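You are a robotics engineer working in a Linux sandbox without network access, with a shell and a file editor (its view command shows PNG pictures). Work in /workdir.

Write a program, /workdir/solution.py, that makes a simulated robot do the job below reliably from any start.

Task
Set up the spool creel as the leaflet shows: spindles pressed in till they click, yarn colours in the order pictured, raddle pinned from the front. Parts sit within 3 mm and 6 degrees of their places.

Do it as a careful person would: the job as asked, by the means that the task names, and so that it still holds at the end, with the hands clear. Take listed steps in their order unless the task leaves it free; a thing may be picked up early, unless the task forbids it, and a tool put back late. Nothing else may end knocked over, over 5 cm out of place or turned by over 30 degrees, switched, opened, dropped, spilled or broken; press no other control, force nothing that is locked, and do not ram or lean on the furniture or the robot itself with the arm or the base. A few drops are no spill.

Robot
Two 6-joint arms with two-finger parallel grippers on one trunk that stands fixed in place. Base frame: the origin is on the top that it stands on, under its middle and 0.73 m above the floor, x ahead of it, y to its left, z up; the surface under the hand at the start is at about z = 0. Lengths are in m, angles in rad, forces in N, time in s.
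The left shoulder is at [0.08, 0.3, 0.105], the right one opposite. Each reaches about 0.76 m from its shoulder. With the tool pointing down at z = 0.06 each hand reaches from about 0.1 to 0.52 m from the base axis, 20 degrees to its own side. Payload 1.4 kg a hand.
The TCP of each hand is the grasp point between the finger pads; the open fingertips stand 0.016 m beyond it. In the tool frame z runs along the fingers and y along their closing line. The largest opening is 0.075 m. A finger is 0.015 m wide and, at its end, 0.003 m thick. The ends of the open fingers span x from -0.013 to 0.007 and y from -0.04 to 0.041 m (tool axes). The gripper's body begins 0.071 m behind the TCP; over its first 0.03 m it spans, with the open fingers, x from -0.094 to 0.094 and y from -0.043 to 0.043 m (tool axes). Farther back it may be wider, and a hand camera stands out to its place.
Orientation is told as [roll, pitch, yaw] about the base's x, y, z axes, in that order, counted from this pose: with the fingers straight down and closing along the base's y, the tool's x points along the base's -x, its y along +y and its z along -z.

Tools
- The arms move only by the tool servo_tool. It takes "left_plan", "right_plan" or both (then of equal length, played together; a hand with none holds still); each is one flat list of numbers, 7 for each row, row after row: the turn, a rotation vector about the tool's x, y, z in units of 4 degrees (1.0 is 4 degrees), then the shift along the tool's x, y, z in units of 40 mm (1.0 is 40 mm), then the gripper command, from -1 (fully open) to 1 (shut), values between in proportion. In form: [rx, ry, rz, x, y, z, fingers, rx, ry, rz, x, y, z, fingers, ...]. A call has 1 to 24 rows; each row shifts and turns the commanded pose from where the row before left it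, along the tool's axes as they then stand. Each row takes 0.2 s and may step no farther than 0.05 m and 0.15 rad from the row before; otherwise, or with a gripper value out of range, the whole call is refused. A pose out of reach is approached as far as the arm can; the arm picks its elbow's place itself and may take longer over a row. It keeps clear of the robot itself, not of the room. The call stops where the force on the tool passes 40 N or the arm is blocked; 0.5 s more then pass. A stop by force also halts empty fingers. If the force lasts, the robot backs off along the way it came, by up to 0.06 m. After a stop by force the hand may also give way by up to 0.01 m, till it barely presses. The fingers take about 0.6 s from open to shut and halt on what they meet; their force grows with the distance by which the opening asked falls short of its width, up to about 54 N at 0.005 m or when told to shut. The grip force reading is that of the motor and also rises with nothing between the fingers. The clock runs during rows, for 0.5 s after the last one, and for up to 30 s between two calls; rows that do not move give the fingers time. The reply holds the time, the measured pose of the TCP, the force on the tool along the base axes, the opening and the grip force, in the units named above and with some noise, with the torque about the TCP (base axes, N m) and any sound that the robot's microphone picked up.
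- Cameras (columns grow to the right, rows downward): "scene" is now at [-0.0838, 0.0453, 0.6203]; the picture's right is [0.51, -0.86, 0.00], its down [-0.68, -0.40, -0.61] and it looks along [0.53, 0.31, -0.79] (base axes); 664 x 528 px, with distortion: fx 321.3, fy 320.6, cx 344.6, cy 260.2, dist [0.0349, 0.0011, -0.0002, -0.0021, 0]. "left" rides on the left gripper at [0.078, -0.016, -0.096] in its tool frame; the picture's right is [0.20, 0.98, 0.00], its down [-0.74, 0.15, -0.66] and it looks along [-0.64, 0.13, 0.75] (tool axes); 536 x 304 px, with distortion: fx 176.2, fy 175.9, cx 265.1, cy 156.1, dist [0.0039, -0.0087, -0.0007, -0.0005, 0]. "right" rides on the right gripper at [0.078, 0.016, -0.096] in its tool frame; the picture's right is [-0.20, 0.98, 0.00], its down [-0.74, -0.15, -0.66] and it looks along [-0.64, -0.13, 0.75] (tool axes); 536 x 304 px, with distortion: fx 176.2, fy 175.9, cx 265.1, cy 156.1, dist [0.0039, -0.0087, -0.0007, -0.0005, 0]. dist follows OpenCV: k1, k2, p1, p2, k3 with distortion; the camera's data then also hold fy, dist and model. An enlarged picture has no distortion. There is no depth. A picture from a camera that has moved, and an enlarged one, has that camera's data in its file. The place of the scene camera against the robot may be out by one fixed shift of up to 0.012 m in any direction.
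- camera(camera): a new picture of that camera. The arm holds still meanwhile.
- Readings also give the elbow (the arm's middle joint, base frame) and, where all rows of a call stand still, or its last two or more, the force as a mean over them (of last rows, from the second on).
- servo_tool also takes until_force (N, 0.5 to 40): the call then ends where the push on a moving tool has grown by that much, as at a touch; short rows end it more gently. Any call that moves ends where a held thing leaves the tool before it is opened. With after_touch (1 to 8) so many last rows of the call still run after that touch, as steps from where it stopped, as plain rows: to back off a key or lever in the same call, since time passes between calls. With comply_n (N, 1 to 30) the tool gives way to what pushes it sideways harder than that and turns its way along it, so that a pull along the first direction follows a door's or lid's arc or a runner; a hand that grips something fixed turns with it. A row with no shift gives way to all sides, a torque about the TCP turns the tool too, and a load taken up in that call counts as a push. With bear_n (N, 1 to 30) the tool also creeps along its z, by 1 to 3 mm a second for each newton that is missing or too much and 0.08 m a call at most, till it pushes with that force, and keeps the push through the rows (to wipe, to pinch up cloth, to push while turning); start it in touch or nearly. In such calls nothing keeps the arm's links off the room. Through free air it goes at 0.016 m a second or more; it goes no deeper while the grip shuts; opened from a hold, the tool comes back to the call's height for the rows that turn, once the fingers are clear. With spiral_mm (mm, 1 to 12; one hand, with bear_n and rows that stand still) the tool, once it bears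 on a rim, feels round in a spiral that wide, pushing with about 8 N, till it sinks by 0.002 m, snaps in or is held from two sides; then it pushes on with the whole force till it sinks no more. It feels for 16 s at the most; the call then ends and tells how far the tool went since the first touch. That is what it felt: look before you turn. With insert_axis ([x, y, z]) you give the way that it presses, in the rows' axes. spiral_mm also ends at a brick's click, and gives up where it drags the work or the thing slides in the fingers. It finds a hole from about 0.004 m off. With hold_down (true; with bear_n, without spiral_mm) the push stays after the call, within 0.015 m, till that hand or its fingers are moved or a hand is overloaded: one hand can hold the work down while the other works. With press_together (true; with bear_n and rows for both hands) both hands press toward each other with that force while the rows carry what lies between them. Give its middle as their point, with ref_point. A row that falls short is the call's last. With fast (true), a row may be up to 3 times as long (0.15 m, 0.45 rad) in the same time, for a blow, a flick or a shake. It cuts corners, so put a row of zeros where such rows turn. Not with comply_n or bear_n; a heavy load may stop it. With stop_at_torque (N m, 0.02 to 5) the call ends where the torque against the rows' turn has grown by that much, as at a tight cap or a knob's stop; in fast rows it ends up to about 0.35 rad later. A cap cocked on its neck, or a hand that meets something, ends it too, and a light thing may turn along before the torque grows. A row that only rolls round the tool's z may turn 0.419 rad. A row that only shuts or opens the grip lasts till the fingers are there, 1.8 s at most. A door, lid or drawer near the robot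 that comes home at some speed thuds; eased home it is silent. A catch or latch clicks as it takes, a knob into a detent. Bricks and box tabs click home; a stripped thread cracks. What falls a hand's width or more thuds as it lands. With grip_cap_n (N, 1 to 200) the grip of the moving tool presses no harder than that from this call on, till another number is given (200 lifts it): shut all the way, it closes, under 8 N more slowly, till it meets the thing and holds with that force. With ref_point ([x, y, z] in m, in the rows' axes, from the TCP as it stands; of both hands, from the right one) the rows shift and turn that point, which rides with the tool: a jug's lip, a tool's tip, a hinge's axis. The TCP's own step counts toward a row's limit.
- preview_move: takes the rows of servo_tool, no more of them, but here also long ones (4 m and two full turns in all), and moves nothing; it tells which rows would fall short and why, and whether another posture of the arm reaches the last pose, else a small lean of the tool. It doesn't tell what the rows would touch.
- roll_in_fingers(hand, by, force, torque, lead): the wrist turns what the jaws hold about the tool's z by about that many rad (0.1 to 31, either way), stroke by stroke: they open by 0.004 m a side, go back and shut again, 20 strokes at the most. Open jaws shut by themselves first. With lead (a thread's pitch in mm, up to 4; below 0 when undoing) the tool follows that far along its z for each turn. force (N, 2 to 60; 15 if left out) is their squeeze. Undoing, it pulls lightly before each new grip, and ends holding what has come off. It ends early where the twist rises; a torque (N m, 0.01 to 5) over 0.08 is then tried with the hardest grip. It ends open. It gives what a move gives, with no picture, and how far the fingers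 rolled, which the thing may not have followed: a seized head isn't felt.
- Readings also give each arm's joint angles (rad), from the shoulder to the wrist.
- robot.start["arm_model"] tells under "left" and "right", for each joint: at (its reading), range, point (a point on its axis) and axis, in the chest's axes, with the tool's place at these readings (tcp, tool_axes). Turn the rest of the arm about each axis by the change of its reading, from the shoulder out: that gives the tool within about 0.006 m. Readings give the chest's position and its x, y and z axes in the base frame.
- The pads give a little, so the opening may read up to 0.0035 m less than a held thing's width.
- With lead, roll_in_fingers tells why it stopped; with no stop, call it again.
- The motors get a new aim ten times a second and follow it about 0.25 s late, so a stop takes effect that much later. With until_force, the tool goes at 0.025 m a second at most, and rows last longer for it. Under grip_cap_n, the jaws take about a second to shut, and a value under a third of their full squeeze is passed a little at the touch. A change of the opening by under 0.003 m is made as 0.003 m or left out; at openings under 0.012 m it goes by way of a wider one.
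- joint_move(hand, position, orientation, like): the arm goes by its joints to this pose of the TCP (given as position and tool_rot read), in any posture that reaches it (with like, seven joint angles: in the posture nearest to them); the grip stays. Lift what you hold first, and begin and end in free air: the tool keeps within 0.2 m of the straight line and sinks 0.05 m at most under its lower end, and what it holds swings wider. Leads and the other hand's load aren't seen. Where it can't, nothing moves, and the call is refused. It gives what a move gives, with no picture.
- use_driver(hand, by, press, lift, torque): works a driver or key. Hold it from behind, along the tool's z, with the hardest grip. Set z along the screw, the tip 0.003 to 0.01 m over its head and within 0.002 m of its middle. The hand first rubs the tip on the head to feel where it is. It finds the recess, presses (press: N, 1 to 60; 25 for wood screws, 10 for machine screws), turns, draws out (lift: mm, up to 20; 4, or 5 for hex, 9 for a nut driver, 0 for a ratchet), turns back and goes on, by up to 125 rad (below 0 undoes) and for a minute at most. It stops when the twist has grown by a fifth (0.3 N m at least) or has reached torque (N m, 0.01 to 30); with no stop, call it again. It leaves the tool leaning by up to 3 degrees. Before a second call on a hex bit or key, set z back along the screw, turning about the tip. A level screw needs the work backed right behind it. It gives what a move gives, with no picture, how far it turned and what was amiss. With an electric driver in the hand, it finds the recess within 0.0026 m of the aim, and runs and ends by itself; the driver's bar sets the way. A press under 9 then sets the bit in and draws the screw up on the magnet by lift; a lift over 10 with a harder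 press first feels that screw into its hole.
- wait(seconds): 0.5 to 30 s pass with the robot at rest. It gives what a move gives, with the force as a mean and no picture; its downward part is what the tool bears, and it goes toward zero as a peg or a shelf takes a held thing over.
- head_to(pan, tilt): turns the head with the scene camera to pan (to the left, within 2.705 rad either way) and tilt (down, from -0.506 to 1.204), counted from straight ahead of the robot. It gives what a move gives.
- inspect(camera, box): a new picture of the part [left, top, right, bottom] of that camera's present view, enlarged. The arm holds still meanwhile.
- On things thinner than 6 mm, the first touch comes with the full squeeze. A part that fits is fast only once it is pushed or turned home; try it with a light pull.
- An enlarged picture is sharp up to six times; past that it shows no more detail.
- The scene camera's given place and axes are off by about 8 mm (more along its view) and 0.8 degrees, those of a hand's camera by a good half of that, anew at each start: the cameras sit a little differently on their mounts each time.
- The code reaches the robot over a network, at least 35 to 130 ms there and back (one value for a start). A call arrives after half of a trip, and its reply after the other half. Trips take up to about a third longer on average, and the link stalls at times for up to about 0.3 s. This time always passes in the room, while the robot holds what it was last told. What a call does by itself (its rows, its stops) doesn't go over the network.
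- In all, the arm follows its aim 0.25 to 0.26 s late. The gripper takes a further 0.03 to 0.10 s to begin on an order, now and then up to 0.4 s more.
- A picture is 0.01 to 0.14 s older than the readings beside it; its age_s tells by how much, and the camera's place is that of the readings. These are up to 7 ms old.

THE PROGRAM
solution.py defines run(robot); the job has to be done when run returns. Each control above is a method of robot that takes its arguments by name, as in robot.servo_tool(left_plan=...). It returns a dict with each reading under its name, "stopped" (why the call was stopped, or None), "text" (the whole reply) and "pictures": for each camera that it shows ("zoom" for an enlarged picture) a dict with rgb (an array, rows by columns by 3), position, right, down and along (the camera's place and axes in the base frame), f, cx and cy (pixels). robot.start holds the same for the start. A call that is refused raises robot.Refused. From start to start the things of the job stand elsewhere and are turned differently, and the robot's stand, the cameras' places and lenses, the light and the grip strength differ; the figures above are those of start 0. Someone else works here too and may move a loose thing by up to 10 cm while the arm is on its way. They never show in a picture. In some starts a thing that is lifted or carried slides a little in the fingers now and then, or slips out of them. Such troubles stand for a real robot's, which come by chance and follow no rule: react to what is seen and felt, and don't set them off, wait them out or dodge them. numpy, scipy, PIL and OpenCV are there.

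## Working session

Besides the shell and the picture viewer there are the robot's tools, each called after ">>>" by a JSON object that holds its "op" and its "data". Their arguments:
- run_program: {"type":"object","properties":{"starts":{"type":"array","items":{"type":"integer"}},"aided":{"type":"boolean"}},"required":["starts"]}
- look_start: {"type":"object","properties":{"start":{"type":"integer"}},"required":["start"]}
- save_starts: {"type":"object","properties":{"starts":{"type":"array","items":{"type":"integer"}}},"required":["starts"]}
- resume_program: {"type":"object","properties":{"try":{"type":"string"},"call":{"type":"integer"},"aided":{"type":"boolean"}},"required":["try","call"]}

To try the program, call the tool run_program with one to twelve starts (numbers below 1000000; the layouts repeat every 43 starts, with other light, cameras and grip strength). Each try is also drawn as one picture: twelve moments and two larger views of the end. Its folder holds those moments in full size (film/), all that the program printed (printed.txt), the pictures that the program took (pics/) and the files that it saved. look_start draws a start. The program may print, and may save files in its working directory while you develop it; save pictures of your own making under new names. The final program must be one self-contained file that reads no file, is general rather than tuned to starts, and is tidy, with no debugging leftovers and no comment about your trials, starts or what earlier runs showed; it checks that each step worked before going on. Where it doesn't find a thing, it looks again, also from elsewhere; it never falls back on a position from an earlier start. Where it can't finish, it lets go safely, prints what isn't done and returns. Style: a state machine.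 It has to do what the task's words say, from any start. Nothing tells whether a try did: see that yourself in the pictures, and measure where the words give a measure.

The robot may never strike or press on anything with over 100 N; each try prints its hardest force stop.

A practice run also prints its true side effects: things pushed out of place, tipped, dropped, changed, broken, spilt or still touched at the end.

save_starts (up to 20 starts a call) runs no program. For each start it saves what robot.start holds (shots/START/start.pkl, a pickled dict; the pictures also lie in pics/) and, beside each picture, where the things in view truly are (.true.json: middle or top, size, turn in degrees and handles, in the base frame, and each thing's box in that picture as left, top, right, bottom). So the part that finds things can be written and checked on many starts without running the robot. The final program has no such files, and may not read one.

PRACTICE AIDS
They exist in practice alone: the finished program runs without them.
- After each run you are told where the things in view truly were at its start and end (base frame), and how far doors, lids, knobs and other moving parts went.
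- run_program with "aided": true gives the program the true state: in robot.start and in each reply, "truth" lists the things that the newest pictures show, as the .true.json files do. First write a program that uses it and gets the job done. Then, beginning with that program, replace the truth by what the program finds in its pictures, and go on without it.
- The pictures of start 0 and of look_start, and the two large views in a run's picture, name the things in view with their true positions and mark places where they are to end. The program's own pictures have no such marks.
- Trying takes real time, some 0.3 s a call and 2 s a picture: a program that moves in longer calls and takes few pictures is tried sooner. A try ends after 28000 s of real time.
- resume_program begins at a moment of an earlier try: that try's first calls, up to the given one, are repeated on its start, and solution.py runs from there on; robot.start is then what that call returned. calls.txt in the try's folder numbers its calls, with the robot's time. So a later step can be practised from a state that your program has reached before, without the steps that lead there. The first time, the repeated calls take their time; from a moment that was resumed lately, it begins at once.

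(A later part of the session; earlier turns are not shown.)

View /workdir/runs/054_start58343/film.png

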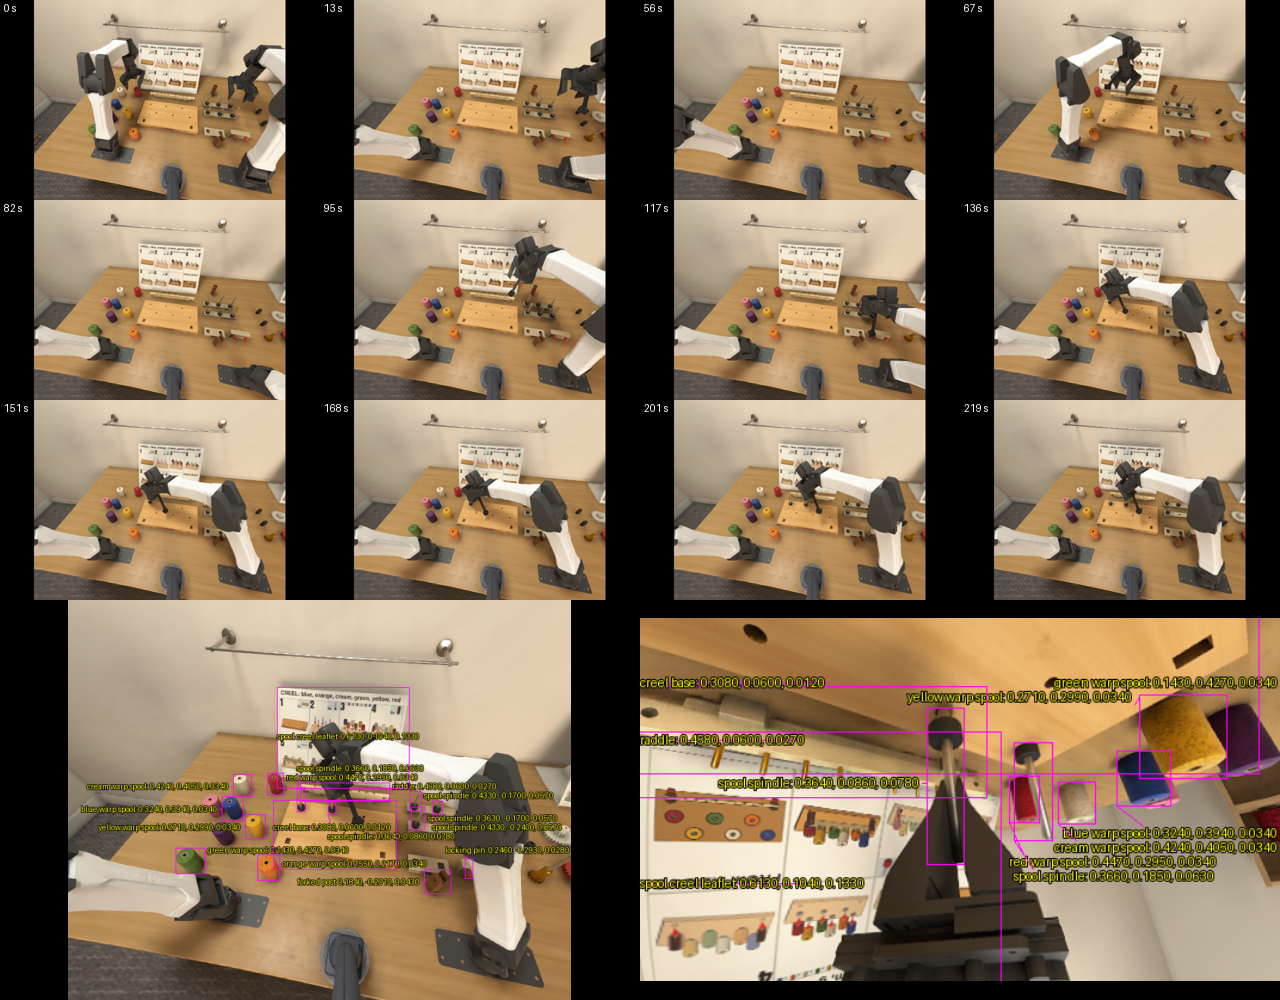

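```bash
cd /workdir; ls -la --time-style=full-iso runs/054_start*/printed.txt runs/054_start*/film.png; grep -n "doesn't show in the fingers" -B48 -A12 solution.py | sed -n 1,130p; grep -n "def recover" -A50 solution.py; grep -n "def give_up" -A30 solution.py
```

```text
-rw-r--r-- 1 agent agent 1375917 1970-01-01 00:00:00.000000000 +0000 runs/054_start29824/film.png
-rw-r--r-- 1 agent agent     339 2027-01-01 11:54:15.530847760 +0000 runs/054_start29824/printed.txt
-rw-r--r-- 1 agent agent 1483549 1970-01-01 00:00:00.000000000 +0000 runs/054_start45385/film.png
-rw-r--r-- 1 agent agent      21 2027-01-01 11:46:22.099257301 +0000 runs/054_start45385/printed.txt
-rw-r--r-- 1 agent agent 1352345 1970-01-01 00:00:00.000000000 +0000 runs/054_start58343/film.png
-rw-r--r-- 1 agent agent     814 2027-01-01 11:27:06.010788203 +0000 runs/054_start58343/printed.txt
-rw-r--r-- 1 agent agent 1413714 1970-01-01 00:00:00.000000000 +0000 runs/054_start68294/film.png
-rw-r--r-- 1 agent agent      82 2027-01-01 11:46:06.018829869 +0000 runs/054_start68294/printed.txt
1875-        refuge, self.refuge = self.refuge, None
1876-        if refuge is not None and norm(gap(arm.tool(), refuge)[:3]) > 0.004:
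1877-            arm.back_off(refuge, 0.005)
1878-        return slipped
1879-
1880-    def views(self, close):
1881-        return [self.arm.picture(), self.arm.picture_of(close)]
1882-
1883-    def measure(self, part, shifts, near=()):
1884-        """Measures a part that stands or lies up to about so far from its known place, and those near it."""
1885-        views = self.views(part.corners())
1886-        for shift in shifts:
1887-            loose = {thing: sliding(thing, shift, min(20 * shift, 0.15)) for thing in (part, *near)}
1888-            sight = Sight(self.room, self.arm, views, loose).run()
1889-            missed = [thing for thing in near if sight.misses(thing)] if sight.sees(part) else [part]
1890-            if not missed:
1891-                sight.keep()
1892-                return sight
1893-        raise Lost(missed[0])
1894-
1895-    def size_up(self, part):
1896-        """Measures a part and its neighbours before the fingers go between them."""
1897-        near = [thing for thing in self.room.things
1898-                if thing is not part and thing.kind in PARTS and not thing.base and norm(thing.middle - part.middle) < 0.16]
1899-        self.measure(part, (0.003, 0.01), near)
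1900-
1901-    def sight_of(self, board, views, loose, grip=None):
1902-        """Fits views of the base and of things on it. Where they fit badly, the things have given more or the base has slid."""
1903-        given = {thing: 6 * spreads for thing, spreads in loose.items() if thing.home}
1904-        best, judged = Sight(self.room, self.arm, views, loose, grip, [board]).run(), [board, *given]
1905-        for wider in (given, {board: sliding(board, 0.002, 0.016)}, {board: sliding(board, 0.008, 0.05)}):
1906-            if wider and any(best.count.get(thing, 0) >= 40 and best.mean_support([thing]) < 0.65 for thing in judged):
1907-                other = Sight(self.room, self.arm, views, {**wider, **loose, **wider}, grip, [board]).run()
1908-                best = other if other.mean_support(judged) > best.mean_support(judged) + 0.06 else best
1909-        if best.misses(board) and best.mean_support(judged) < 0.5:
1910-            raise Lost(board)
1911-        return best
1912-
1913-    def check_grip(self, close=None, loose=None, board=None):
1914-        """Measures how the held part sits in the fingers, along with the things on the base that it is to meet."""
1915-        arm, part, loose = self.arm, self.arm.held, loose or {}
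1916-        if arm.opening < 0.003:
1917-            raise Lost(part)
1918-        views = self.views(part.corners() if close is None else close)
1919-        for grip in (FIRM_GRIP, LOOSE_GRIP, SLIPPED_GRIP):
1920-            sight = self.sight_of(board, views, loose, grip) if board else Sight(self.room, arm, views, loose, grip).run()
1921-            if sight.sees(part):
1922-                return sight.keep()
1923:        raise Setback(f"the {part.name} doesn't show in the fingers")
1924-
1925-    def close_on(self, part, tool, width):
1926-        """From the standoff, closes the fingers on a part; returns how far it lay from where they were to have it."""
1927-        arm = self.arm
1928-        arm.settle(part.pose @ tool @ pose(-EZ * 0.022), within=0.002, calls=2)
1929-        self.measure(part, (0.001, 0.004))
1930-        for _ in range(4):
1931-            arm.settle(part.pose @ tool, PAD, 0.001, calls=3)
1932-            self.measure(part, (0.001, 0.004))
1933-            miss = gap(pose(PAD), inverse(arm.tool()) @ part.pose @ tool @ pose(PAD))
1934-            if norm(miss[:3]) < 0.0015 and norm(miss[3:]) < 0.03:
1935-                break
2596:    def recover(self):
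2597-        """Gets the hand clear, finds out what it holds and where a lost thing is, and goes on from there."""
2598-        shop, lost, self.lost = self.shop, self.lost, None
2599-        for hand in shop.hands.values():
2600-            slipped = hand.get_clear()
2601-            lost = slipped or lost
2602-        if lost and lost.kind in PARTS and not lost.home:
2603-            lost.sit_in(None)
2604-            self.room.things[:] = [thing for thing in self.room.things if thing is not lost]
2605-        if lost:
2606-            shop.look_at(lost.middle * (1, 1, 0) + EZ * 0.03) if lost.kind in PARTS else shop.relocate(lost)
2607-        if self.holding:
2608-            self.hand.check_grip()
2609-            return self.carry if self.seat.setbacks % 3 and not self.stopover else self.set_down
2610-        return self.choose if self.steps else self.look_round
2611-
2612-    def check_all(self):
2613-        """Looks over the whole creel; a part that doesn't show in its seat is examined anew."""
2614-        board, parts = self.shop.board, [seat.part for seat in self.seats]
2615-        arm = None if self.checked else self.shop.face(board.middle + EZ * 0.04)
2616-        if not arm:
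2617-            return self.finish
2618-        self.checked = True
2619-        sight = Sight(self.room, arm, [arm.picture()], {board: sliding(board, 0.002, 0.016)}, marks=self.room.things).run()
2620-        for part in parts:
2621-            part.home = not sight.misses(part)
2622-        return self.finish if all(part.home for part in parts) else self.choose
2623-
2624-    def give_up(self):
2625-        """Puts down what is held."""
2626-        if self.holding:
2627-            self.seat.setbacks += PATIENCE
2628-            self.hand.get_clear()
2629-        if self.holding:
2630-            self.set_down()
2631-        return self.finish
2632-
2633-    def finish(self):
2634-        self.shop.park_all()
2635-        return self.report
2636-
2637-    def report(self):
2638-        missing = [seat.name for seat in self.seats if not seat.done] if self.steps else ["all of it"]
2639-        print("Not done: " + ", ".join(missing) if missing else "The creel is set up.")
2640-
2641-
2642-def run(robot):
2643-    job = Job(robot)
2644-    job.run(job.survey)
2624:    def give_up(self):
2625-        """Puts down what is held."""
2626-        if self.holding:
2627-            self.seat.setbacks += PATIENCE
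2628-            self.hand.get_clear()
2629-        if self.holding:
2630-            self.set_down()
2631-        return self.finish
2632-
2633-    def finish(self):
2634-        self.shop.park_all()
2635-        return self.report
2636-
2637-    def report(self):
2638-        missing = [seat.name for seat in self.seats if not seat.done] if self.steps else ["all of it"]
2639-        print("Not done: " + ", ".join(missing) if missing else "The creel is set up.")
2640-
2641-
2642-def run(robot):
2643-    job = Job(robot)
2644-    job.run(job.survey)
```

```bash
cd /workdir; python3 -c "
from PIL import Image
ims=[Image.open(f'runs/054_start58343/pics/{n:03d}_zoom.png').convert('RGB') for n in (75,76,106,107,114,115,130,131,135,136,159,160)]
W,H=426,320
o=Image.new('RGB',(W*4,H*3))
for i,m in enumerate(ims):
    m.thumbnail((W,H)); o.paste(m,((i%4)*W,(i//4)*H))
o.save('view/f58343.png')"; grep -n "def check_grip" -A60 src/*.py | head -120
```

```text
src/j_skills.py:73:    def check_grip(self, close=None, loose=None, board=None):
src/j_skills.py-74-        """Measures how the held part sits in the fingers, along with the things on the base that it is to meet."""
src/j_skills.py-75-        arm, part, loose = self.arm, self.arm.held, loose or {}
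src/j_skills.py-76-        if arm.opening < 0.003:
src/j_skills.py-77-            raise Lost(part)
src/j_skills.py-78-        views = self.views(part.corners() if close is None else close)
src/j_skills.py-79-        for grip in (FIRM_GRIP, LOOSE_GRIP, SLIPPED_GRIP):
src/j_skills.py-80-            sight = self.sight_of(board, views, loose, grip) if board else Sight(self.room, arm, views, loose, grip).run()
src/j_skills.py-81-            if sight.sees(part):
src/j_skills.py-82-                return sight.keep()
src/j_skills.py-83-        raise Setback(f"the {part.name} doesn't show in the fingers")
src/j_skills.py-84-
src/j_skills.py-85-    def close_on(self, part, tool, width):
src/j_skills.py-86-        """From the standoff, closes the fingers on a part; returns how far it lay from where they were to have it."""
src/j_skills.py-87-        arm = self.arm
src/j_skills.py-88-        arm.settle(part.pose @ tool @ pose(-EZ * 0.022), within=0.002, calls=2)
src/j_skills.py-89-        self.measure(part, (0.001, 0.004))
src/j_skills.py-90-        for _ in range(4):
src/j_skills.py-91-            arm.settle(part.pose @ tool, PAD, 0.001, calls=3)
src/j_skills.py-92-            self.measure(part, (0.001, 0.004))
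src/j_skills.py-93-            miss = gap(pose(PAD), inverse(arm.tool()) @ part.pose @ tool @ pose(PAD))
src/j_skills.py-94-            if norm(miss[:3]) < 0.0015 and norm(miss[3:]) < 0.03:
src/j_skills.py-95-                break
src/j_skills.py-96-        note('pre-close', miss * 1000, part.local[:3, 3] * 1000 if part.base else '')  #DEV
src/j_skills.py-97-        arm.set_fingers(0, free=False, grip_cap_n=part.kind.squeeze)
src/j_skills.py-98-        if not -0.005 < arm.opening - width < 0.002:
src/j_skills.py-99-            self.let_go(width + self.room.slack)
src/j_skills.py-100-            raise Lost(part)
src/j_skills.py-101-        return miss
src/j_skills.py-102-
src/j_skills.py-103-    def drag(self, spool, hold, shift):
src/j_skills.py-104-        """Slides the base over the table by a spool on it."""
src/j_skills.py-105-        arm, board, width = self.arm, spool.base, hold.grasp.width
src/j_skills.py-106-        tool = inverse(spool.pose) @ hold.tool
src/j_skills.py-107-        self.travel(arm.joints(hold.tool @ pose(-EZ * STANDOFF)), width + self.room.slack)
src/j_skills.py-108-        self.measure(spool, (0.003, 0.01))
src/j_skills.py-109-        self.close_on(spool, tool, width)
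src/j_skills.py-110-        before, self.refuge = arm.tool(), None
src/j_skills.py-111-        try:
src/j_skills.py-112-            arm.haul(shift)
src/j_skills.py-113-        finally:
src/j_skills.py-114-            board.pose = shifted(board.pose, (arm.tool() - before)[:3, 3] * (0.8, 0.8, 0))
src/j_skills.py-115-            self.let_go(width + self.room.slack)
src/j_skills.py-116-        self.measure(board, (0.005, 0.015))
src/j_skills.py-117-
src/j_skills.py-118-    def push_out(self, pin, tool, goal):
src/j_skills.py-119-        """Pushes a pin from behind with the shut fingers to a pose farther out of its block."""
src/j_skills.py-120-        arm, placed = self.arm, inverse(pin.base.pose) @ goal
src/j_skills.py-121-        for _ in range(2):
src/j_skills.py-122-            arm.settle(pin.pose @ pose(-EZ * 0.007) @ tool, PAD, 0.001, calls=3)
src/j_skills.py-123-            self.measure(pin, (0.001, 0.004))
src/j_skills.py-124-        arm.slide(pin.base.pose @ placed @ pose(EZ * 0.003) @ tool, 0.002, free=False)
src/j_skills.py-125-        arm.back_off(self.refuge)
src/j_skills.py-126-        pin.local = placed
src/j_skills.py-127-        self.measure(pin, (0.003, 0.006))
src/j_skills.py-128-        note('pushed out', depth_in_block(pin) * 1000)  #DEV
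src/j_skills.py-129-        if pin.local[0, 3] > placed[0, 3] + 0.003:
src/j_skills.py-130-            raise Setback("the pin doesn't slide in its block")
src/j_skills.py-131-
src/j_skills.py-132-    def grasp(self, part, grasp, source):
src/j_skills.py-133-        """From the standoff, takes the part out of its place."""Traceback (most recent call last):
  File "<string>", line 3, in <module>
    ims=[Image.open(f'runs/054_start58343/pics/{n:03d}_zoom.png').convert('RGB') for n in (75,76,106,107,114,115,130,131,135,136,159,160)]
         ~~~~~~~~~~^^^^^^^^^^^^^^^^^^^^^^^^^^^^^^^^^^^^^^^^^^^^^^
    fp = builtins.open(filename, "rb")
FileNotFoundError: [Errno 2] No such file or directory: 'runs/054_start58343/pics/075_zoom.png'
```

View /workdir/view/f58343.png

```text
The path /workdir/view/f58343.png does not exist. Please provide a valid path.
```

```bash
cd /workdir; ls runs/054_start58343/pics/*.png | xargs -n1 basename | tr '\n' ' '; python3 -c "
from PIL import Image, ImageDraw
import glob,os
fs=sorted(glob.glob('runs/054_start58343/pics/*_zoom.png'))
fs=[f for f in fs if int(os.path.basename(f)[:3])>=100]
fs=fs[:16]+fs[-4:]
W,H=400,260
o=Image.new('RGB',(W*4,H*5))
for i,f in enumerate(fs):
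    m=Image.open(f).convert('RGB'); m.thumbnail((W,H)); ImageDraw.Draw(m).text((3,3),os.path.basename(f)[:3],fill=(255,0,0)); o.paste(m,((i%4)*W,(i//4)*H))
o.save('view/f58343.png')"; grep -n "^class Sight" -A175 solution.py; grep -n "_GRIP =" solution.py
```

```text
000_left.png 000_right.png 000_scene.png 012_zoom.png 013_zoom.png 014_zoom.png 015_zoom.png 016_zoom.png 017_zoom.png 018_zoom.png 019_zoom.png 021_zoom.png 022_zoom.png 030_zoom.png 031_zoom.png 032_zoom.png 033_zoom.png 034_zoom.png 035_zoom.png 036_zoom.png 037_zoom.png 038_zoom.png 039_zoom.png 049_zoom.png 050_zoom.png 053_zoom.png 055_zoom.png 058_zoom.png 059_zoom.png 060_zoom.png 061_zoom.png 062_zoom.png 066_zoom.png 067_zoom.png 069_zoom.png 070_zoom.png 073_zoom.png 074_zoom.png 078_zoom.png 079_zoom.png 083_zoom.png 084_zoom.png 087_zoom.png 088_zoom.png 091_zoom.png 092_zoom.png 096_zoom.png 097_zoom.png 103_zoom.png 104_zoom.png 106_zoom.png 107_zoom.png 110_zoom.png 111_zoom.png 117_zoom.png 118_zoom.png 122_zoom.png 123_zoom.png 125_zoom.png 126_zoom.png 134_zoom.png 135_zoom.png 139_zoom.png 140_zoom.png 143_zoom.png 144_zoom.png 147_zoom.png 148_zoom.png 152_zoom.png 153_zoom.png 158_zoom.png 159_zoom.png 161_zoom.png 162_zoom.png 164_zoom.png 165_zoom.png 167_zoom.png 168_zoom.png 170_zoom.png 171_zoom.png 173_zoom.png 174_zoom.png 177_zoom.png 178_zoom.png 180_zoom.png 181_zoom.png 183_zoom.png 184_zoom.png 1319:class Sight:
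1320-    """One picture, fitted to the camera's error, the loose things' poses and the grip of a held one.
1321-
1322-    loose maps things, bases first, to their spreads in the room's axes, gripped are those of the held
1323-    part in the tool's axes, and marks are things whose poses are taken as known.
1324-    """
1325-
1326-    def __init__(self, room, camera, views, loose=None, gripped=None, marks=None, steady=False, unseen=()):
1327-        self.camera, self.views, self.view, self.loose = camera, views, views[0], dict(loose or {})
1328-        self.held = camera.held if gripped is not None else None
1329-        self.marks = [t for t in room.things if t.kind in FIXTURES] if marks is None else marks
1330-        self.eye = camera.eye()
1331-        spreads = list(self.loose.values()) + ([gripped] if self.held else [])
1332-        self.used = np.r_[np.ones(6), *spreads] > 0
1333-        covariance = np.diag(np.r_[np.zeros(6), *spreads] ** 2)
1334-        covariance[:6, :6] = camera.spread() * (1e-4 if steady else 1)
1335-        if self.held and gripped[0] < 0.003:
1336-            ray = unit(camera.grip[:3, 3] - camera.seat()[:3, 3])
1337-            across = np.eye(3) - 0.97 * np.outer(ray, ray)
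1338-            covariance[-6:-3, -6:-3] = across @ covariance[-6:-3, -6:-3] @ across
1339-        self.covariance = covariance[self.used][:, self.used]
1340-
1341-        back = inverse(self.eye)
1342-        self.hiders = [(t, t.kind.shape, back @ t.pose, 0.0002) for t in room.things if t not in unseen and self.shows(t.corners())]
1343-        for arm in room.arms:
1344-            if arm is camera:
1345-                self.hiders.append((arm, gripper_shape(arm.opening), inverse(arm.seat()), 0.0005))
1346-            else:
1347-                self.hiders += [(arm, shape, back @ link, 0.004) for shape, link in zip(LINKS, arm.links())
1348-                                if self.shows(apply(link, shape.corners()))]
1349-        self.things = list(self.loose) + ([self.held] if self.held else []) + [t for t in self.marks if t not in self.loose and self.shows(t.corners())]
1350-        self.fit, self.support, self.close_support, self.count = None, {}, {}, {}
1351-
1352-    def shows(self, corners):
1353-        local = apply(inverse(self.eye), corners)
1354-        pixels = self.view.pixels(local)
1355-        return local[:, 2].max() > 0 and (pixels.max(0) > -20).all() and (pixels.min(0) < self.view.size + 20).all()
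1356-
1357-    def state(self, x):
1358-        """The camera's pose, the loose things' poses and the grip at the parameters x."""
1359-        steps = np.zeros(len(self.used))
1360-        steps[self.used] = x
1361-        steps = steps.reshape(-1, 6)
1362-        poses = {}
1363-        for thing, step in zip(self.loose, steps[1:]):
1364-            placed = poses[thing.base] @ thing.local if thing.base in poses else thing.pose
1365-            poses[thing] = nudged(placed @ pose(thing.pivot), step) @ pose(-thing.pivot)
1366-        grip = self.held and nudged(pose(PAD), steps[-1]) @ pose(-PAD) @ self.camera.grip
1367-        return nudged(self.eye, steps[0]), poses, grip
1368-
1369-    def scene(self, x):
1370-        eye, poses, grip = self.state(x)
1371-        placed = {t: inverse(eye) @ poses.get(t, t.pose) for t in self.things}
1372-        if self.held:
1373-            placed[self.held] = inverse(self.camera.seat()) @ grip
1374-        return [(view, t.kind.shape, placed[t], [(shape, placed.get(owner, at), grow) for owner, shape, at, grow in self.hiders if owner is not t])
1375-                for view in self.shown for t in self.things]
1376-
1377-    def run(self):
1378-        if not self.things:
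1379-            return self
1380-        self.shown, spread = self.views[:1], 0.0
1381-        for x in np.linalg.cholesky(self.covariance).T:
1382-            moves = [self.view.pixels(apply(a[2], t.kind.middle)) - self.view.pixels(apply(b[2], t.kind.middle))
1383-                     for t, a, b in zip(self.things, self.scene(0.01 * x), self.scene(0 * x))]
1384-            spread = spread + (norm(np.array(moves), 1) / 0.01) ** 2
1385-        reach = np.clip(2.5 * np.sqrt(np.min(spread) if not self.loose and not self.held else np.max(spread[:len(self.loose) + bool(self.held)])), 8, 70)
1386-        self.fit = Fit(self.scene, self.covariance).run(int(reach), 12 if reach < 20 else 40)
1387-        self.support, self.count = dict(zip(self.things, self.fit.support)), dict(zip(self.things, self.fit.counts))
1388-        if len(self.views) > 1:
1389-            self.shown = self.views
1390-            self.fit = Fit(self.scene, self.covariance, self.fit.x).run(8, 0)
1391-        self.close_support = dict(zip(self.things, self.fit.support[-len(self.things):]))
1392-        return self
1393-
1394-    def share(self, thing):
1395-        """How much of a thing is in the picture and not hidden."""
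1396-        whole = visible_edges(None, thing.kind.shape, inverse(self.eye) @ thing.pose)[0]
1397-        return self.count.get(thing, 0) / max(len(whole), 1)
1398-
1399-    def mean_support(self, things):
1400-        """How well those of some things that show clearly are borne out, by the wide view and the close one."""
1401-        shown = [(2 * self.support[t] + self.close_support[t] * (t.kind in PARTS)) / (2 + (t.kind in PARTS)) for t in things if self.count.get(t, 0) >= 25]
1402-        return np.mean(shown) if shown else 0
1403-
1404-    def sees(self, thing):
1405-        return self.count.get(thing, 0) >= 12 and self.support[thing] >= (0.4 if thing.kind is PIN else 0.55)
1406-
1407-    def misses(self, thing):
1408-        """Tells whether a thing that ought to show well doesn't."""
1409-        return self.count.get(thing, 0) >= 40 and self.support[thing] < 0.4 and (thing.kind is BOARD or self.share(thing) > 0.6)
1410-
1411-    def agrees(self):
1412-        """Tells whether the picture bears out most of what is known."""
1413-        return sum(self.support[t] * self.count[t] for t in self.things) > max(60, 0.55 * sum(self.count.values()))
1414-
1415-    def keep(self):
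1416-        """Takes over what the fit has found."""
1417-        eye, poses, grip = self.state(self.fit.x)
1418-        self.camera.learn(self.fit.x[:6], self.fit.covariance[:6, :6])
1419-        for view in self.views:
1420-            view.eye = eye
1421-        for thing, placed in poses.items():
1422-            thing.pose = placed
1423-        if self.held:
1424-            self.camera.grip = grip
1425-        if self.camera.held:
1426-            self.camera.held.pose = self.camera.tool() @ self.camera.grip
1427-
1428-
1429-# ----------------------------------------------------------------------------------------------
1430-# Finding things whose place is not known
1431-# ----------------------------------------------------------------------------------------------
1432-
1433-DIRECTIONS = 12
1434-Reading = collections.namedtuple("Reading", "doubt colours")
1435-UNREAD = Reading(np.inf, [])
1436-
1437-
1438-def edge_strengths(rgb):
1439-    """How clear an edge is at each pixel, and the angle of its normal."""
1440-    xx = xy = yy = level = 0
1441-    for channel in cv2.split(rgb):
1442-        smooth = cv2.GaussianBlur(channel.astype(np.float32), (0, 0), 0.6)
1443-        across, down = (cv2.Sobel(smooth, -1, *order, scale=0.25) for order in ((1, 0), (0, 1)))
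1444-        xx, xy, yy, level = xx + across * across, xy + across * down, yy + down * down, level + smooth / 3
1445-    slope = np.sqrt((xx + yy + np.hypot(xx - yy, 2 * xy)) / 2) / (level + 50)
1446-    return np.dstack([np.clip((slope - 0.04) / 0.14, 0, 1), np.arctan2(2 * xy, xx - yy) / 2])
1447-
1448-
1449-def edge_maps(rgb):
1450-    """For each direction, how much more clearly than round about an edge runs near each pixel."""
1451-    clear, angle = cv2.split(in_bands(edge_strengths, rgb))
1452-    maps = np.zeros((DIRECTIONS, *np.add(clear.shape, 2)), np.int8)
1453-    for k in range(DIRECTIONS):
1454-        near = cv2.dilate(clear * np.exp(-8 * np.sin(angle - k * np.pi / DIRECTIONS) ** 2), np.ones((3, 3)))
1455-        maps[k, 1:-1, 1:-1] = 100 * (near - 0.6 * cv2.GaussianBlur(near, (0, 0), 6))
1456-    return maps
1457-
1458-
1459-def in_bands(function, rows):
1460-    """Applies a function to a long array bit by bit, which spares memory."""
1461-    return np.concatenate([function(band) for band in np.array_split(rows, 12)])
1462-
1463-
1464-def table_grid(centre, radius, step):
1465-    """A square of points on the table, row by row."""
1466-    ticks = np.arange(-int(radius / step), int(radius / step) + 1) * step
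1467-    return np.stack(np.meshgrid(centre[0] + ticks, centre[1] + ticks, [0.0], indexing="ij"), -1)[:, :, 0]
1468-
1469-
1470-def tint(colours, table):
1471-    """Redness, blueness and lightness of colours, counted from the table's."""
1472-    red, green, blue = np.moveaxis(np.log((colours + np.float32(4)) / np.float32(table + 4)), -1, 0)
1473-    return np.stack([red - green, blue - green, (red + green) / 2], -1)
1474-
1475-
1476-def tint_miss(seen, wanted):
1477-    """How far tints are from the nearest wanted one, where 1 is as far as light and shade can take them."""
1478-    least = np.float32(np.inf)
1479-    for one in np.float32(wanted):
1480-        weights = np.float32([1, 0.7, 0.22]) / (0.1 + 0.25 * norm(one[:2]))
1481-        least = np.minimum(least, np.square(seen - one) @ np.square(weights))
1482-    return np.sqrt(least)
1483-
1484-
1485-def yarn_of(seen):
1486-    return min(YARNS, key=lambda name: tint_miss(seen, [YARNS[name]]))
1487-
1488-
1489-class Scan:
1490-    """Searches a view, round about a point of the table, for things that rest on a level."""
1491-
1492-    def __init__(self, room, camera, view, centre, radius):
1493-        self.room, self.camera, self.view, self.centre, self.radius = room, camera, view, centre, radius
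1494-        self.edges, self.likeness, self.doubtful = {}, {}, []
1847:FIRM_GRIP = np.array([0.001, 0.0003, 0.001, 0.005, 0.015, 0.005])
1848:LOOSE_GRIP = np.array([0.004, 0.0005, 0.004, 0.01, 0.08, 0.02])
1849:SLIPPED_GRIP = np.array([0.008, 0.0005, 0.012, 0.015, 0.25, 0.03])
```

View /workdir/view/f58343.png

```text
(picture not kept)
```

```bash
cd /workdir; sed -n 1850,1879p solution.py; sed -n 2440,2596p solution.py
```

```text
class Hand:
    """The skills of an arm that is guided by its own camera. refuge is the last pose at which it was clear."""

    def __init__(self, room, arm):
        self.room, self.arm, self.refuge = room, arm, None

    def travel(self, goal, opening=None):
        arm = self.arm
        opening = arm.asked if opening is None else opening
        way = self.room.way(arm, goal, arm.opening if arm.held else max(opening, arm.opening))
        if way is None:
            raise Setback("there is no clear way")
        self.refuge = None
        arm.sweep(*way, opening=opening)
        self.refuge = arm.tool()

    def get_clear(self):
        """Backs out of whatever the hand has got into; returns the part that has left its fingers, if one has."""
        arm, slipped = self.arm, None
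        if arm.held:
            arm.set_fingers(0, free=False)
            if arm.opening < 0.003:
                slipped, arm.held = arm.held, None
        refuge, self.refuge = self.refuge, None
        if refuge is not None and norm(gap(arm.tool(), refuge)[:3]) > 0.004:
            arm.back_off(refuge, 0.005)
        return slipped


    def make_room(self):
        """Slides the base aside where a pin's seat is too near an arm's foot for the hand."""
        pin = next(filter(self.seat.takes, self.room.things))

        def need():
            return max(self.room.least_cost(PIN, lambda arm, grasp: seat.hold(arm, pin, grasp)[0]) for seat in self.steps[-1] if not seat.part)

        if self.seat.setbacks < PATIENCE // 2 and self.shop.make_room(need, 7.5, self.seat.pose()[:3, 3]):
            self.seat.setbacks += 1
            return self.make_room
        return self.plan

    def search(self):
        """Looks for a part for the seat: where it was last, then from the head, then all over the table."""
        shop = self.shop

        def found():
            return any(map(self.seat.takes, self.room.things))

        last = self.part.middle * (1, 1, 0) if self.part and self.seat.takes(self.part) else None
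        if last is not None and shop.look_at(last + EZ * 0.03) and found():
            return self.choose
        shop.park_all()
        view = shop.head.mosaic(3)
        shop.review(shop.head, view, shop.board.middle, KIT_RADIUS)
        if not found():
            shop.look_behind_arms(view)
        hidden, shop.unseen = shop.unseen, shop.worktop()
        centre = last if last is not None else hidden.mean(0) if len(hidden) else shop.board.middle
        while not found() and shop.look_further(lambda points: 1 / (0.5 + 2 * norm(points - centre, 1))):
            pass
        if not found():
            shop.settle_doubts()
        if not found():
            self.room.illusions.clear()
            self.seat.setbacks += PATIENCE // 2
            raise Setback(f"no part for the {self.seat.name} is to be found")
        return self.choose

    def plan(self):
        """Chooses the part, the arm and the grasp. A pin is first pushed some way out of its block where that helps."""
        seat = self.seat
        parts = sorted(filter(seat.takes, self.room.things), key=lambda part: norm(part.middle - seat.pose()[:3, 3]))[:4]
        cost, self.part, self.hold, self.stopover = cheapest_route(seat, parts)
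        for pin in parts:
            if cost > 5 and pin.base and pin.base.kind is BLOCK:
                with pin.supposed_at(pushed_out(pin)):
                    helps = cheapest_route(seat, [pin]).cost < cost - 1
                if helps and (hold := self.room.best_push(pin, FROM_BEHIND, behind(pin, self.room))).cost < np.inf:
                    self.part, self.hold = pin, hold
                    return self.push_out
        if cost == np.inf and not self.room.tight:
            self.room.tight = True
            return self.plan
        if cost == np.inf:
            return self.free_part
        return self.reach

    def free_part(self):
        """Slides the base aside where the part lies too near it for the fingers."""
        room, part = self.room, self.part

        def need():
            return room.least_cost(part.kind, lambda arm, grasp: room.hold(arm, part, grasp, source_of(part, room), True))

        if part.base or not self.shop.make_room(need, 7.5, part.middle):
            self.shop.distrust(part)
            raise Setback(f"no grasp gets a part to the {self.seat.name}")
        self.seat.setbacks += 1
        return self.choose

    def push_out(self):
        """Pushes a pin from behind, so that its head stands clear of the block."""
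        hand, pin = self.shop.use(self.hold.arm), self.part
        hand.travel(hand.arm.joints(shifted(self.hold.tool, behind(pin, self.room).way)), 0)
        hand.push_out(pin, inverse(behind(pin, self.room).pose) @ self.hold.tool, pushed_out(pin))
        return self.plan

    def reach(self):
        """Brings the open fingers before the part and measures it from there."""
        hold, part = self.hold, self.part
        hand = self.shop.use(hold.arm)
        part.pose = hold.tool @ inverse(hold.grasp.tool)
        hold.arm.trouble[self.seat, [grasp is hold.grasp for grasp in part.kind.grasps].index(True)] += 0.5
        hand.travel(hold.arm.joints(hold.tool @ pose(-EZ * STANDOFF)), hold.grasp.width + self.room.slack)
        hand.size_up(part)
        if self.room.hold(hold.arm, part, hold.grasp, source_of(part, self.room), True).cost == np.inf:
            raise Setback(f"there is no room for the fingers at the {part.name}")
        return self.grasp

    def grasp(self):
        self.hand.grasp(self.part, self.hold.grasp, source_of(self.part, self.room))
        return self.set_down if self.stopover else self.carry

    def carry(self):
        """Takes the part, as it now sits in the fingers, to just before its seat."""
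        arm, seat = self.hold.arm, self.seat
        hold, self.stop = seat.hold(arm, self.part, self.hold.grasp, arm.grip)
        if hold.cost == np.inf:
            return self.set_down
        seat.board.slots = [(seat.kind, seat.spot)]
        seat.spin = seat.spin @ pose(rotation=(inverse(seat.pose()) @ hold.tool @ arm.grip)[:3, :3])
        self.hand.travel(arm.joints(shifted(hold.tool, seat.place(self.stop).way)))
        return self.insert

    def insert(self):
        self.hand.insert(self.seat, self.stop)
        return self.release

    def release(self):
        """Lets go of the part in its seat and checks that it stays home."""
        seat, part = self.seat, self.part
        part.sit_in(seat.board)
        self.hand.let_go(self.hold.grasp.width + part.kind.release)
        if part.kind.pushes:
            return self.examine
        part.home = bool(self.hand.check_seated(seat))
        return self.choose

    def push(self):
        """Pushes a part that is part way in its seat home with the fingertips."""
        seat, place = self.seat, self.seat.place(0)
        self.hold = self.room.best_push(seat.part, seat.kind.pushes, place)
        if self.hold.cost == np.inf:
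            raise Setback(f"the fingertips can't get at the {seat.name}")
        hand = self.shop.use(self.hold.arm)
        hand.travel(hand.arm.joints(shifted(self.hold.tool, 0.7 * place.way)), 0)
        hand.push_home(seat, inverse(place.pose) @ self.hold.tool, min(0.004 + 0.001 * seat.setbacks, 0.007))
        return self.examine if seat.setbacks % 3 else self.choose

    def examine(self):
        """Checks from the side whether the part in the seat is home, and sees to it if it isn't."""
        seat = self.seat
        self.part = seat.part
        self.part.home = self.shop.examine(seat)
        if self.part.home:
            return self.choose
        seat.setbacks += 1
        if seat.setbacks > PATIENCE or any(seat in other.under and other.part for other in self.seats):
            return self.give_up
        return self.push if seat.kind.pushes else self.plan

    def set_down(self):
        """Puts the held part on the table, from where it is taken anew."""
        arm, grasp = self.hold.arm, self.hold.grasp
        places = ([self.stopover] if self.stopover else []) + stopovers(self.part, self.room)
        holds = ((self.room.hold_over(arm, self.part, grasp, place, arm.grip), place) for place in places)
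        hold, place = next(((hold, place) for hold, place in holds if hold.cost < 6), (None, None))
        self.stopover = None
        if not hold:
            raise Setback(f"there is no place to put the {self.part.name} down")
        self.hand.travel(arm.joints(shifted(hold.tool, place.way)))
        self.hand.set_down(hold.tool @ arm.grip, grasp.width + self.room.slack)
        return self.choose if self.seat.setbacks <= PATIENCE else self.finish

    def recover(self):
```

```bash
cd /workdir; python3 -c "
from PIL import Image, ImageDraw
import glob,os
fs=sorted(glob.glob('runs/054_start58343/pics/*_zoom.png'))
fs=[f for f in fs if 143<=int(os.path.basename(f)[:3])<=178]
W,H=400,230
o=Image.new('RGB',(W*4,H*5))
for i,f in enumerate(fs[-20:]):
    m=Image.open(f).convert('RGB'); m.thumbnail((W,H)); ImageDraw.Draw(m).text((3,3),os.path.basename(f)[:3],fill=(255,0,0)); o.paste(m,((i%4)*W,(i//4)*H))
o.save('view/f58343.png')"; cat runs/054_start58343/pics/183_zoom.json; grep -n "^class View" -A32 solution.py; grep -n "^class Fit" -A100 solution.py; grep -n "def picture" -A16 solution.py; grep -n "def back_off" -A14 solution.py; grep -n "def seat(self)" -A6 solution.py; grep -n "^SPINDLE" -A8 solution.py; grep -n "    def run(self, state" -A28 solution.py; sed -n 1936,1938p solution.py; grep -n "def grasp(self, part, grasp, source)" -A22 solution.py
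```

```text
{"position": [0.2758, 0.0122, 0.1394], "right": [-0.577, 0.814, 0.0672], "down": [0.3109, 0.1429, 0.9396], "along": [0.7553, 0.563, -0.3355], "f": 152.3, "cx": 259.2, "cy": 157.7, "age_s": 0.028}358:class View:
359-    """A picture without distortion, and eye, the pose of its camera."""
360-
361-    def __init__(self, rgb, f, centre, eye):
362-        self.rgb, self.f, self.centre, self.eye = np.ascontiguousarray(rgb), f, np.array(centre), eye
363-        self.size = np.array(self.rgb.shape[1::-1])
364-        self.smooth = cv2.GaussianBlur(self.rgb.astype(np.float32), (0, 0), 0.7)
365-
366-    def pixels(self, local):
367-        return local[..., :2] / np.maximum(local[..., 2:], 1e-3) * self.f + self.centre
368-
369-    def project(self, points):
370-        return self.pixels(apply(inverse(self.eye), points))
371-
372-    def inside(self, pixels, border=3):
373-        return ((pixels > border) & (pixels < self.size - 1 - border)).all(-1)
374-
375-    def sample(self, pixels, image=None):
376-        """Values of the image at an array of pixels of any shape."""
377-        image = self.smooth if image is None else image
378-        flat = pixels.reshape(-1, 2).astype(np.float32)
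379-        grid = np.pad(flat, ((0, 512 - len(flat) % 512), (0, 0))).reshape(-1, 512, 2)
380-        values = cv2.remap(image, grid, None, cv2.INTER_LINEAR, borderMode=cv2.BORDER_REPLICATE)
381-        return values.reshape(-1, *image.shape[2:])[:len(flat)].reshape(pixels.shape[:-1] + image.shape[2:])
382-
383-
384-def visible_edges(view, shape, placed, hiders=(), most=260):
385-    """Edge points and tangents that show in the view. Poses are given in the camera's frame."""
386-    eye = inverse(placed)[:3, 3]
387-    points, tangents = shape.edges_from(eye)
388-    local = apply(placed, points)
389-    keep = (local[:, 2] > 0.02) & (view is None or view.inside(view.pixels(local)))
390-    keep &= norm(np.cross(tangents, unit(points - eye)), 1) > 0.15
424:class Fit:
425-    """Finds the parameters at which the edges of shapes lie on the edges in pictures.
426-
427-    scene(x) lists (view, shape, the shape's pose in the camera's frame, hiders) for parameters x,
428-    which are expected about zero with the given covariance.
429-    """
430-
431-    def __init__(self, scene, covariance, start=None):
432-        self.scene, self.prior = scene, np.linalg.inv(covariance)
433-        self.x = np.zeros(len(covariance)) if start is None else np.array(start, float)
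434-        self.covariance, self.information = covariance, np.zeros_like(covariance)
435-        self.support, self.counts = [], []
436-
437-    def _measure(self, reach):
438-        terms = self.scene(self.x)
439-        moved = [self.scene(self.x + 1e-5 * e) for e in np.eye(len(self.x))]
440-        found = []
441-        for k, (view, shape, placed, hiders) in enumerate(terms):
442-            points, tangents = visible_edges(view, shape, placed, hiders)
443-            pixels, normals = edge_normals(view, placed, points, tangents)
444-            slopes = [((view.pixels(apply(m[k][2], points)) - pixels) * normals).sum(1) / 1e-5 for m in moved]
445-            found.append((np.array(slopes).T, *edge_candidates(view, pixels, normals, reach)))
446-        self.counts = [len(f[0]) for f in found]
447-        return [np.vstack(part) for part in zip(*found)]
448-
449-    def _best_step(self, slopes, offsets, clear, widths, step):
450-        for width in widths:
451-            misses = offsets - (slopes @ step)[:, None]
452-            weights = clear * np.exp(-0.5 * (misses / width) ** 2)
453-            weights /= weights.sum(1, keepdims=True) + 0.3
454-            noise = 4 * max(width, 1.0) ** 2
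455-            information = slopes.T @ (weights.sum(1)[:, None] * slopes) / noise
456-            pull = slopes.T @ (weights * offsets).sum(1) / noise - self.prior @ self.x
457-            step = np.linalg.solve(information + self.prior, pull)
458-        misses = offsets - (slopes @ step)[:, None]
459-        hits = (clear * np.exp(-0.5 * (misses / 1.2) ** 2)).max(1)
460-        score = hits.sum() - 0.5 * (self.x + step) @ self.prior @ (self.x + step)
461-        return score, step, information, hits
462-
463-    def run(self, reach=12, tries=12):
464-        """Fits within so many pixels of the start, from several first guesses; returns itself."""
465-        random = np.random.default_rng(0)
466-        for stage, now in enumerate((reach, max(4, reach // 3), 3)):
467-            slopes, offsets, clear = self._measure(int(now))
468-            if not len(slopes):
469-                self.support = [0.0] * len(self.counts)
470-                return self
471-            zero = np.zeros(len(self.x))
472-            results = [self._best_step(slopes, offsets, clear, np.geomspace(now / 2, 0.8, 8), zero)]
473-            for _ in range(tries if stage == 0 else 0):
474-                guess = random.multivariate_normal(zero, self.covariance)
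475-                guess *= min(1, 0.5 * now / (np.std(slopes @ guess) + 1e-9))
476-                results.append(self._best_step(slopes, offsets, clear, np.geomspace(max(now / 4, 1), 0.8, 8), guess))
477-            self.score, step, self.information, hits = max(results, key=lambda r: r[0])
478-            self.x = self.x + step
479-        self.covariance = np.linalg.inv(self.information + self.prior)
480-        self.support = [float(h.mean()) if len(h) else 0.0 for h in np.split(hits, np.cumsum(self.counts)[:-1])]
481-        return self
482-
483-
484-# ----------------------------------------------------------------------------------------------
485-# The kit. A part's origin is the end that goes in first, and its z points out of its seat.
486-# ----------------------------------------------------------------------------------------------
487-
488-PAD = np.array([-0.003, 0, 0.003])
489-DOWN = np.diag([-1.0, 1.0, -1.0])
490-Grasp = collections.namedtuple("Grasp", "tool width cost")
491-
492-
493-def grasps(width, heights, tilts, azimuth=0, along=(0,), pad=PAD):
494-    """Tool poses in a part's frame. heights maps where the pads may sit to what that costs."""
495-    found = []
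496-    for (height, cost), tilt, aside in itertools.product(heights.items(), tilts, along):
497-        at = flat_pose(0, 0, azimuth * DEG) @ pose((aside, 0, height), turn(-EY * tilt * DEG) @ DOWN)
498-        found.append(Grasp(at @ pose(-np.array(pad)), width, cost))
499-    return found
500-
501-
502-class Kind:
503-    """A sort of thing.
504-
505-    tints are the colours that it shows, turns tells how many turns about its z look alike, tips by which
506-    angles (about x, about y) it is tipped when it rests on a level, and grain how finely it is searched for.
507-    """
508-
509-    def __init__(self, name, shape, tints, turns=1, tips=((0, 0),), grain=0.005):
510-        self.name, self.shape, self.tints, self.round, self.grain = name, shape, np.array(tints), turns > 2, grain
511-        self.turns = np.array([flat_pose(0, 0, 2 * np.pi * k / turns) for k in range(turns)])
512-        self.corners = shape.corners()
513-        self.middle = self.corners.mean(0)
514-        inner = np.random.default_rng(0).uniform(shape.low, shape.high, (3000, 3))
515-        self.core = inner[shape.distance(inner) < -0.0015][:60]
516-        tipped = [pose(rotation=turn(np.r_[tip, 0] * DEG)) for tip in tips]
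517-        self.rests = [shifted(rest, -EZ * shape.lowest(rest)) for rest in tipped]
518-        self.slots = []
519-
520-    @functools.cached_property
521-    def balls(self):
522-        skin = self.shape.skin(0.009)
523-        return np.c_[skin, np.tile((0.001, -0.008), (len(skin), 1))]
524-
790:    def picture(self, low=None, high=None):
791-        """An enlarged picture of the pixels from low to high, or of the whole view."""
792-        low, high = (np.zeros(2), self.size) if low is None else np.clip([low, high], 0, self.size)
793-        half = self.size / 2 * np.clip(np.max((high - low) / self.size), 1 / 6, 1)
794-        middle = np.clip((low + high) / 2, half, self.size - half)
795-        box = [int(round(v)) for v in (*(middle - half), *(middle + half))]
796-        picture = self.robot.inspect(camera=self.name, box=box)["pictures"]["zoom"]
797-        return View(picture["rgb"], picture["f"], (picture["cx"], picture["cy"]), self.eye())
798-
799-    def mosaic(self, count):
800-        """The whole view, put together from count by count enlarged pictures of matched brightness."""
801-        whole = self.picture()
802-        rgb = cv2.resize(whole.rgb, None, fx=count, fy=count)
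803-        f, centre = whole.f * count, (whole.centre + 0.5) * count - 0.5
804-        for corner in np.array(list(itertools.product(range(count), repeat=2))):
805-            tile = self.picture(corner * self.size / count - 4, (corner + 1) * self.size / count + 4)
806-            onto = np.c_[np.eye(2) * f / tile.f, centre - tile.centre * f / tile.f]
--
812:    def picture_of(self, points, border=0.05):
813-        pixels = self.pixels(points)
814-        return self.picture(pixels.min(0) - border * self.f, pixels.max(0) + border * self.f)
815-
816-
817-class Head(Camera):
818-    def __init__(self, robot):
819-        super().__init__(robot, "scene", [0.008] * 3 + [0.8 * DEG] * 3)
820-        self.told = camera_pose(robot.start["pictures"]["scene"])
821-        self.pan, self.tilt = robot.start["head pan, tilt"]
822-
823-    def eye(self, errors=None):
824-        return self.told @ nudged(np.eye(4), self.errors if errors is None else errors)
825-
826-    def turn_to(self, pan, tilt):
827-        self.robot.head_to(pan=float(pan), tilt=float(tilt))
828-        self.told = camera_pose(self.robot.camera(camera="scene")["pictures"]["scene"])
971:    def back_off(self, goal, stride=0.01):
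972-        """Moves the tool toward a pose as far as the joints reach."""
973-        path = list(itertools.takewhile(lambda q: joint_room(q) > -0.02, self.line(goal, stride)))
974-        if path:
975-            self.play(self.led(np.array(path + path[-1:])))
976-
977-    def levers(self, point):
978-        """How each joint shifts and turns a point of the tool."""
979-        here, *moved = self.tool(self.q + 1e-5 * np.vstack([np.zeros(6), np.eye(6)])) @ pose(point)
980-        return np.array([gap(here, there) for there in moved]) / 1e-5
981-
982-    def steer(self, point, steps, shifts, **options):
983-        """Takes a point of the tool through small steps and shifts from where it is.
984-
985-        The wrist is soft and sticks, so it takes part in the steps alone; the three stiff joints make the shifts.
695:SPINDLE = Part("spindle", spindle_shape(), [BLACK, (-0.08, 0.21, 0)], 24, [(0, 95.8)], 0.004,
696-               grasps(0.008, {0.058: 0, 0.07: 0.15, 0.085: 0.4, 0.097: 0.8}, range(0, 76, 15))
697-               + grasps(0.008, {0.05: 1.5, 0.062: 1.5}, (-60, -50), pad=(0.002, 0, 0.011))
698-               + grasps(0.008, {0.05: 2}, (75, 90), pad=(0, 0, 0.01)),
699-               mouths=(0.014,), lead=0.001, stir=(0.0018, 0.0018, 0), push=33, play=0.002)
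700-SPOOL = Part("spool", spool_shape(), list(YARNS.values()), 24, [(0, 0), (0, 90)], 0.005,
701-             grasps(0.044, {0.04: 0, 0.052: 0.1}, range(-30, 76, 15)) + grasps(0.044, {0.04: 0.6}, (-60, -45, 90)),
702-             mouths=(0.08,), lead=0.003, stir=(0.0015, 0.0015, 0), push=3, play=0.003, squeeze=25)
703-POST = Part("post", post_shape(), [(0.24, -0.1, -0.7), (0.11, 0.08, -0.4), (0.29, -0.25, -0.25)], 2, [(0, 0), (0, 90), (90, 0)], 0.004,
2383:    def run(self, state):
2384-        while state:
2385-            try:
2386-                state = state()
2387-            except (Setback, self.robot.Refused, ValueError) as trouble:
2388-                state = self.note_setback(trouble, state)
2389-
2390-    def note_setback(self, trouble, state):
2391-        print(f"Setback in '{state.__name__}': {trouble}")
2392-        self.setbacks += 1
2393-        self.lost = getattr(trouble, "thing", self.lost)
2394-        if self.seat:
2395-            self.seat.setbacks += 1
2396-        if state in (self.give_up, self.finish):
2397-            return self.report
2398-        if self.setbacks > 5 * PATIENCE or (self.seat.setbacks if self.seat else self.setbacks) > PATIENCE:
2399-            return self.give_up
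2400-        return self.recover if self.shop.board else self.survey
2401-
2402-    def survey(self):
2403-        """Finds the kit with the head's camera, turning the head until the base is in view."""
2404-        shop = self.shop
2405-        shop.unfold()
2406-        for pan in (None, 0.0, 0.8, -0.8):
2407-            if pan is not None:
2408-                shop.head.turn_to(pan, 0.95)
2409-            if shop.find_board():
2410-                return self.look_round
2411-        return self.give_up
        arm.set_fingers(0, free=False, grip_cap_n=part.kind.squeeze)
        if not -0.005 < arm.opening - width < 0.002:
            self.let_go(width + self.room.slack)
1970:    def grasp(self, part, grasp, source):
1971-        """From the standoff, takes the part out of its place."""
1972-        arm, tool = self.arm, grasp.tool
1973-        miss = self.close_on(part, tool, grasp.width)
1974-        part.sit_in(None)
1975-        arm.held, arm.grip = part, nudged(pose(PAD), miss * (1, 0, 1, 0, 1, 0)) @ pose(-PAD) @ inverse(tool)
1976-        self.refuge = shifted(arm.tool(), source.way)
1977-        if arm.slide(self.refuge, 0.005)["stopped"]:
1978-            raise Setback(f"the {part.name} doesn't come free")
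1979-        arm.settle(self.refuge, PAD, 0.003, 0.1, 2)
1980-        self.check_grip()
1981-
1982-    def let_go(self, opening):
1983-        """Opens the fingers and backs them off."""
1984-        self.arm.set_fingers(opening)
1985-        self.arm.held, self.refuge = None, self.arm.tool() @ pose(-EZ * STANDOFF)
1986-        self.arm.back_off(self.refuge)
1987-
1988-    def set_down(self, goal, opening):
1989-        """Lowers the held part onto the table at a pose and lets go of it."""
1990-        arm, part = self.arm, self.arm.held
1991-        self.check_grip()
1992-        arm.settle(shifted(goal, EZ * 0.005) @ inverse(arm.grip), part.kind.middle @ arm.grip[:3, :3].T + arm.grip[:3, 3], 0.002)
```

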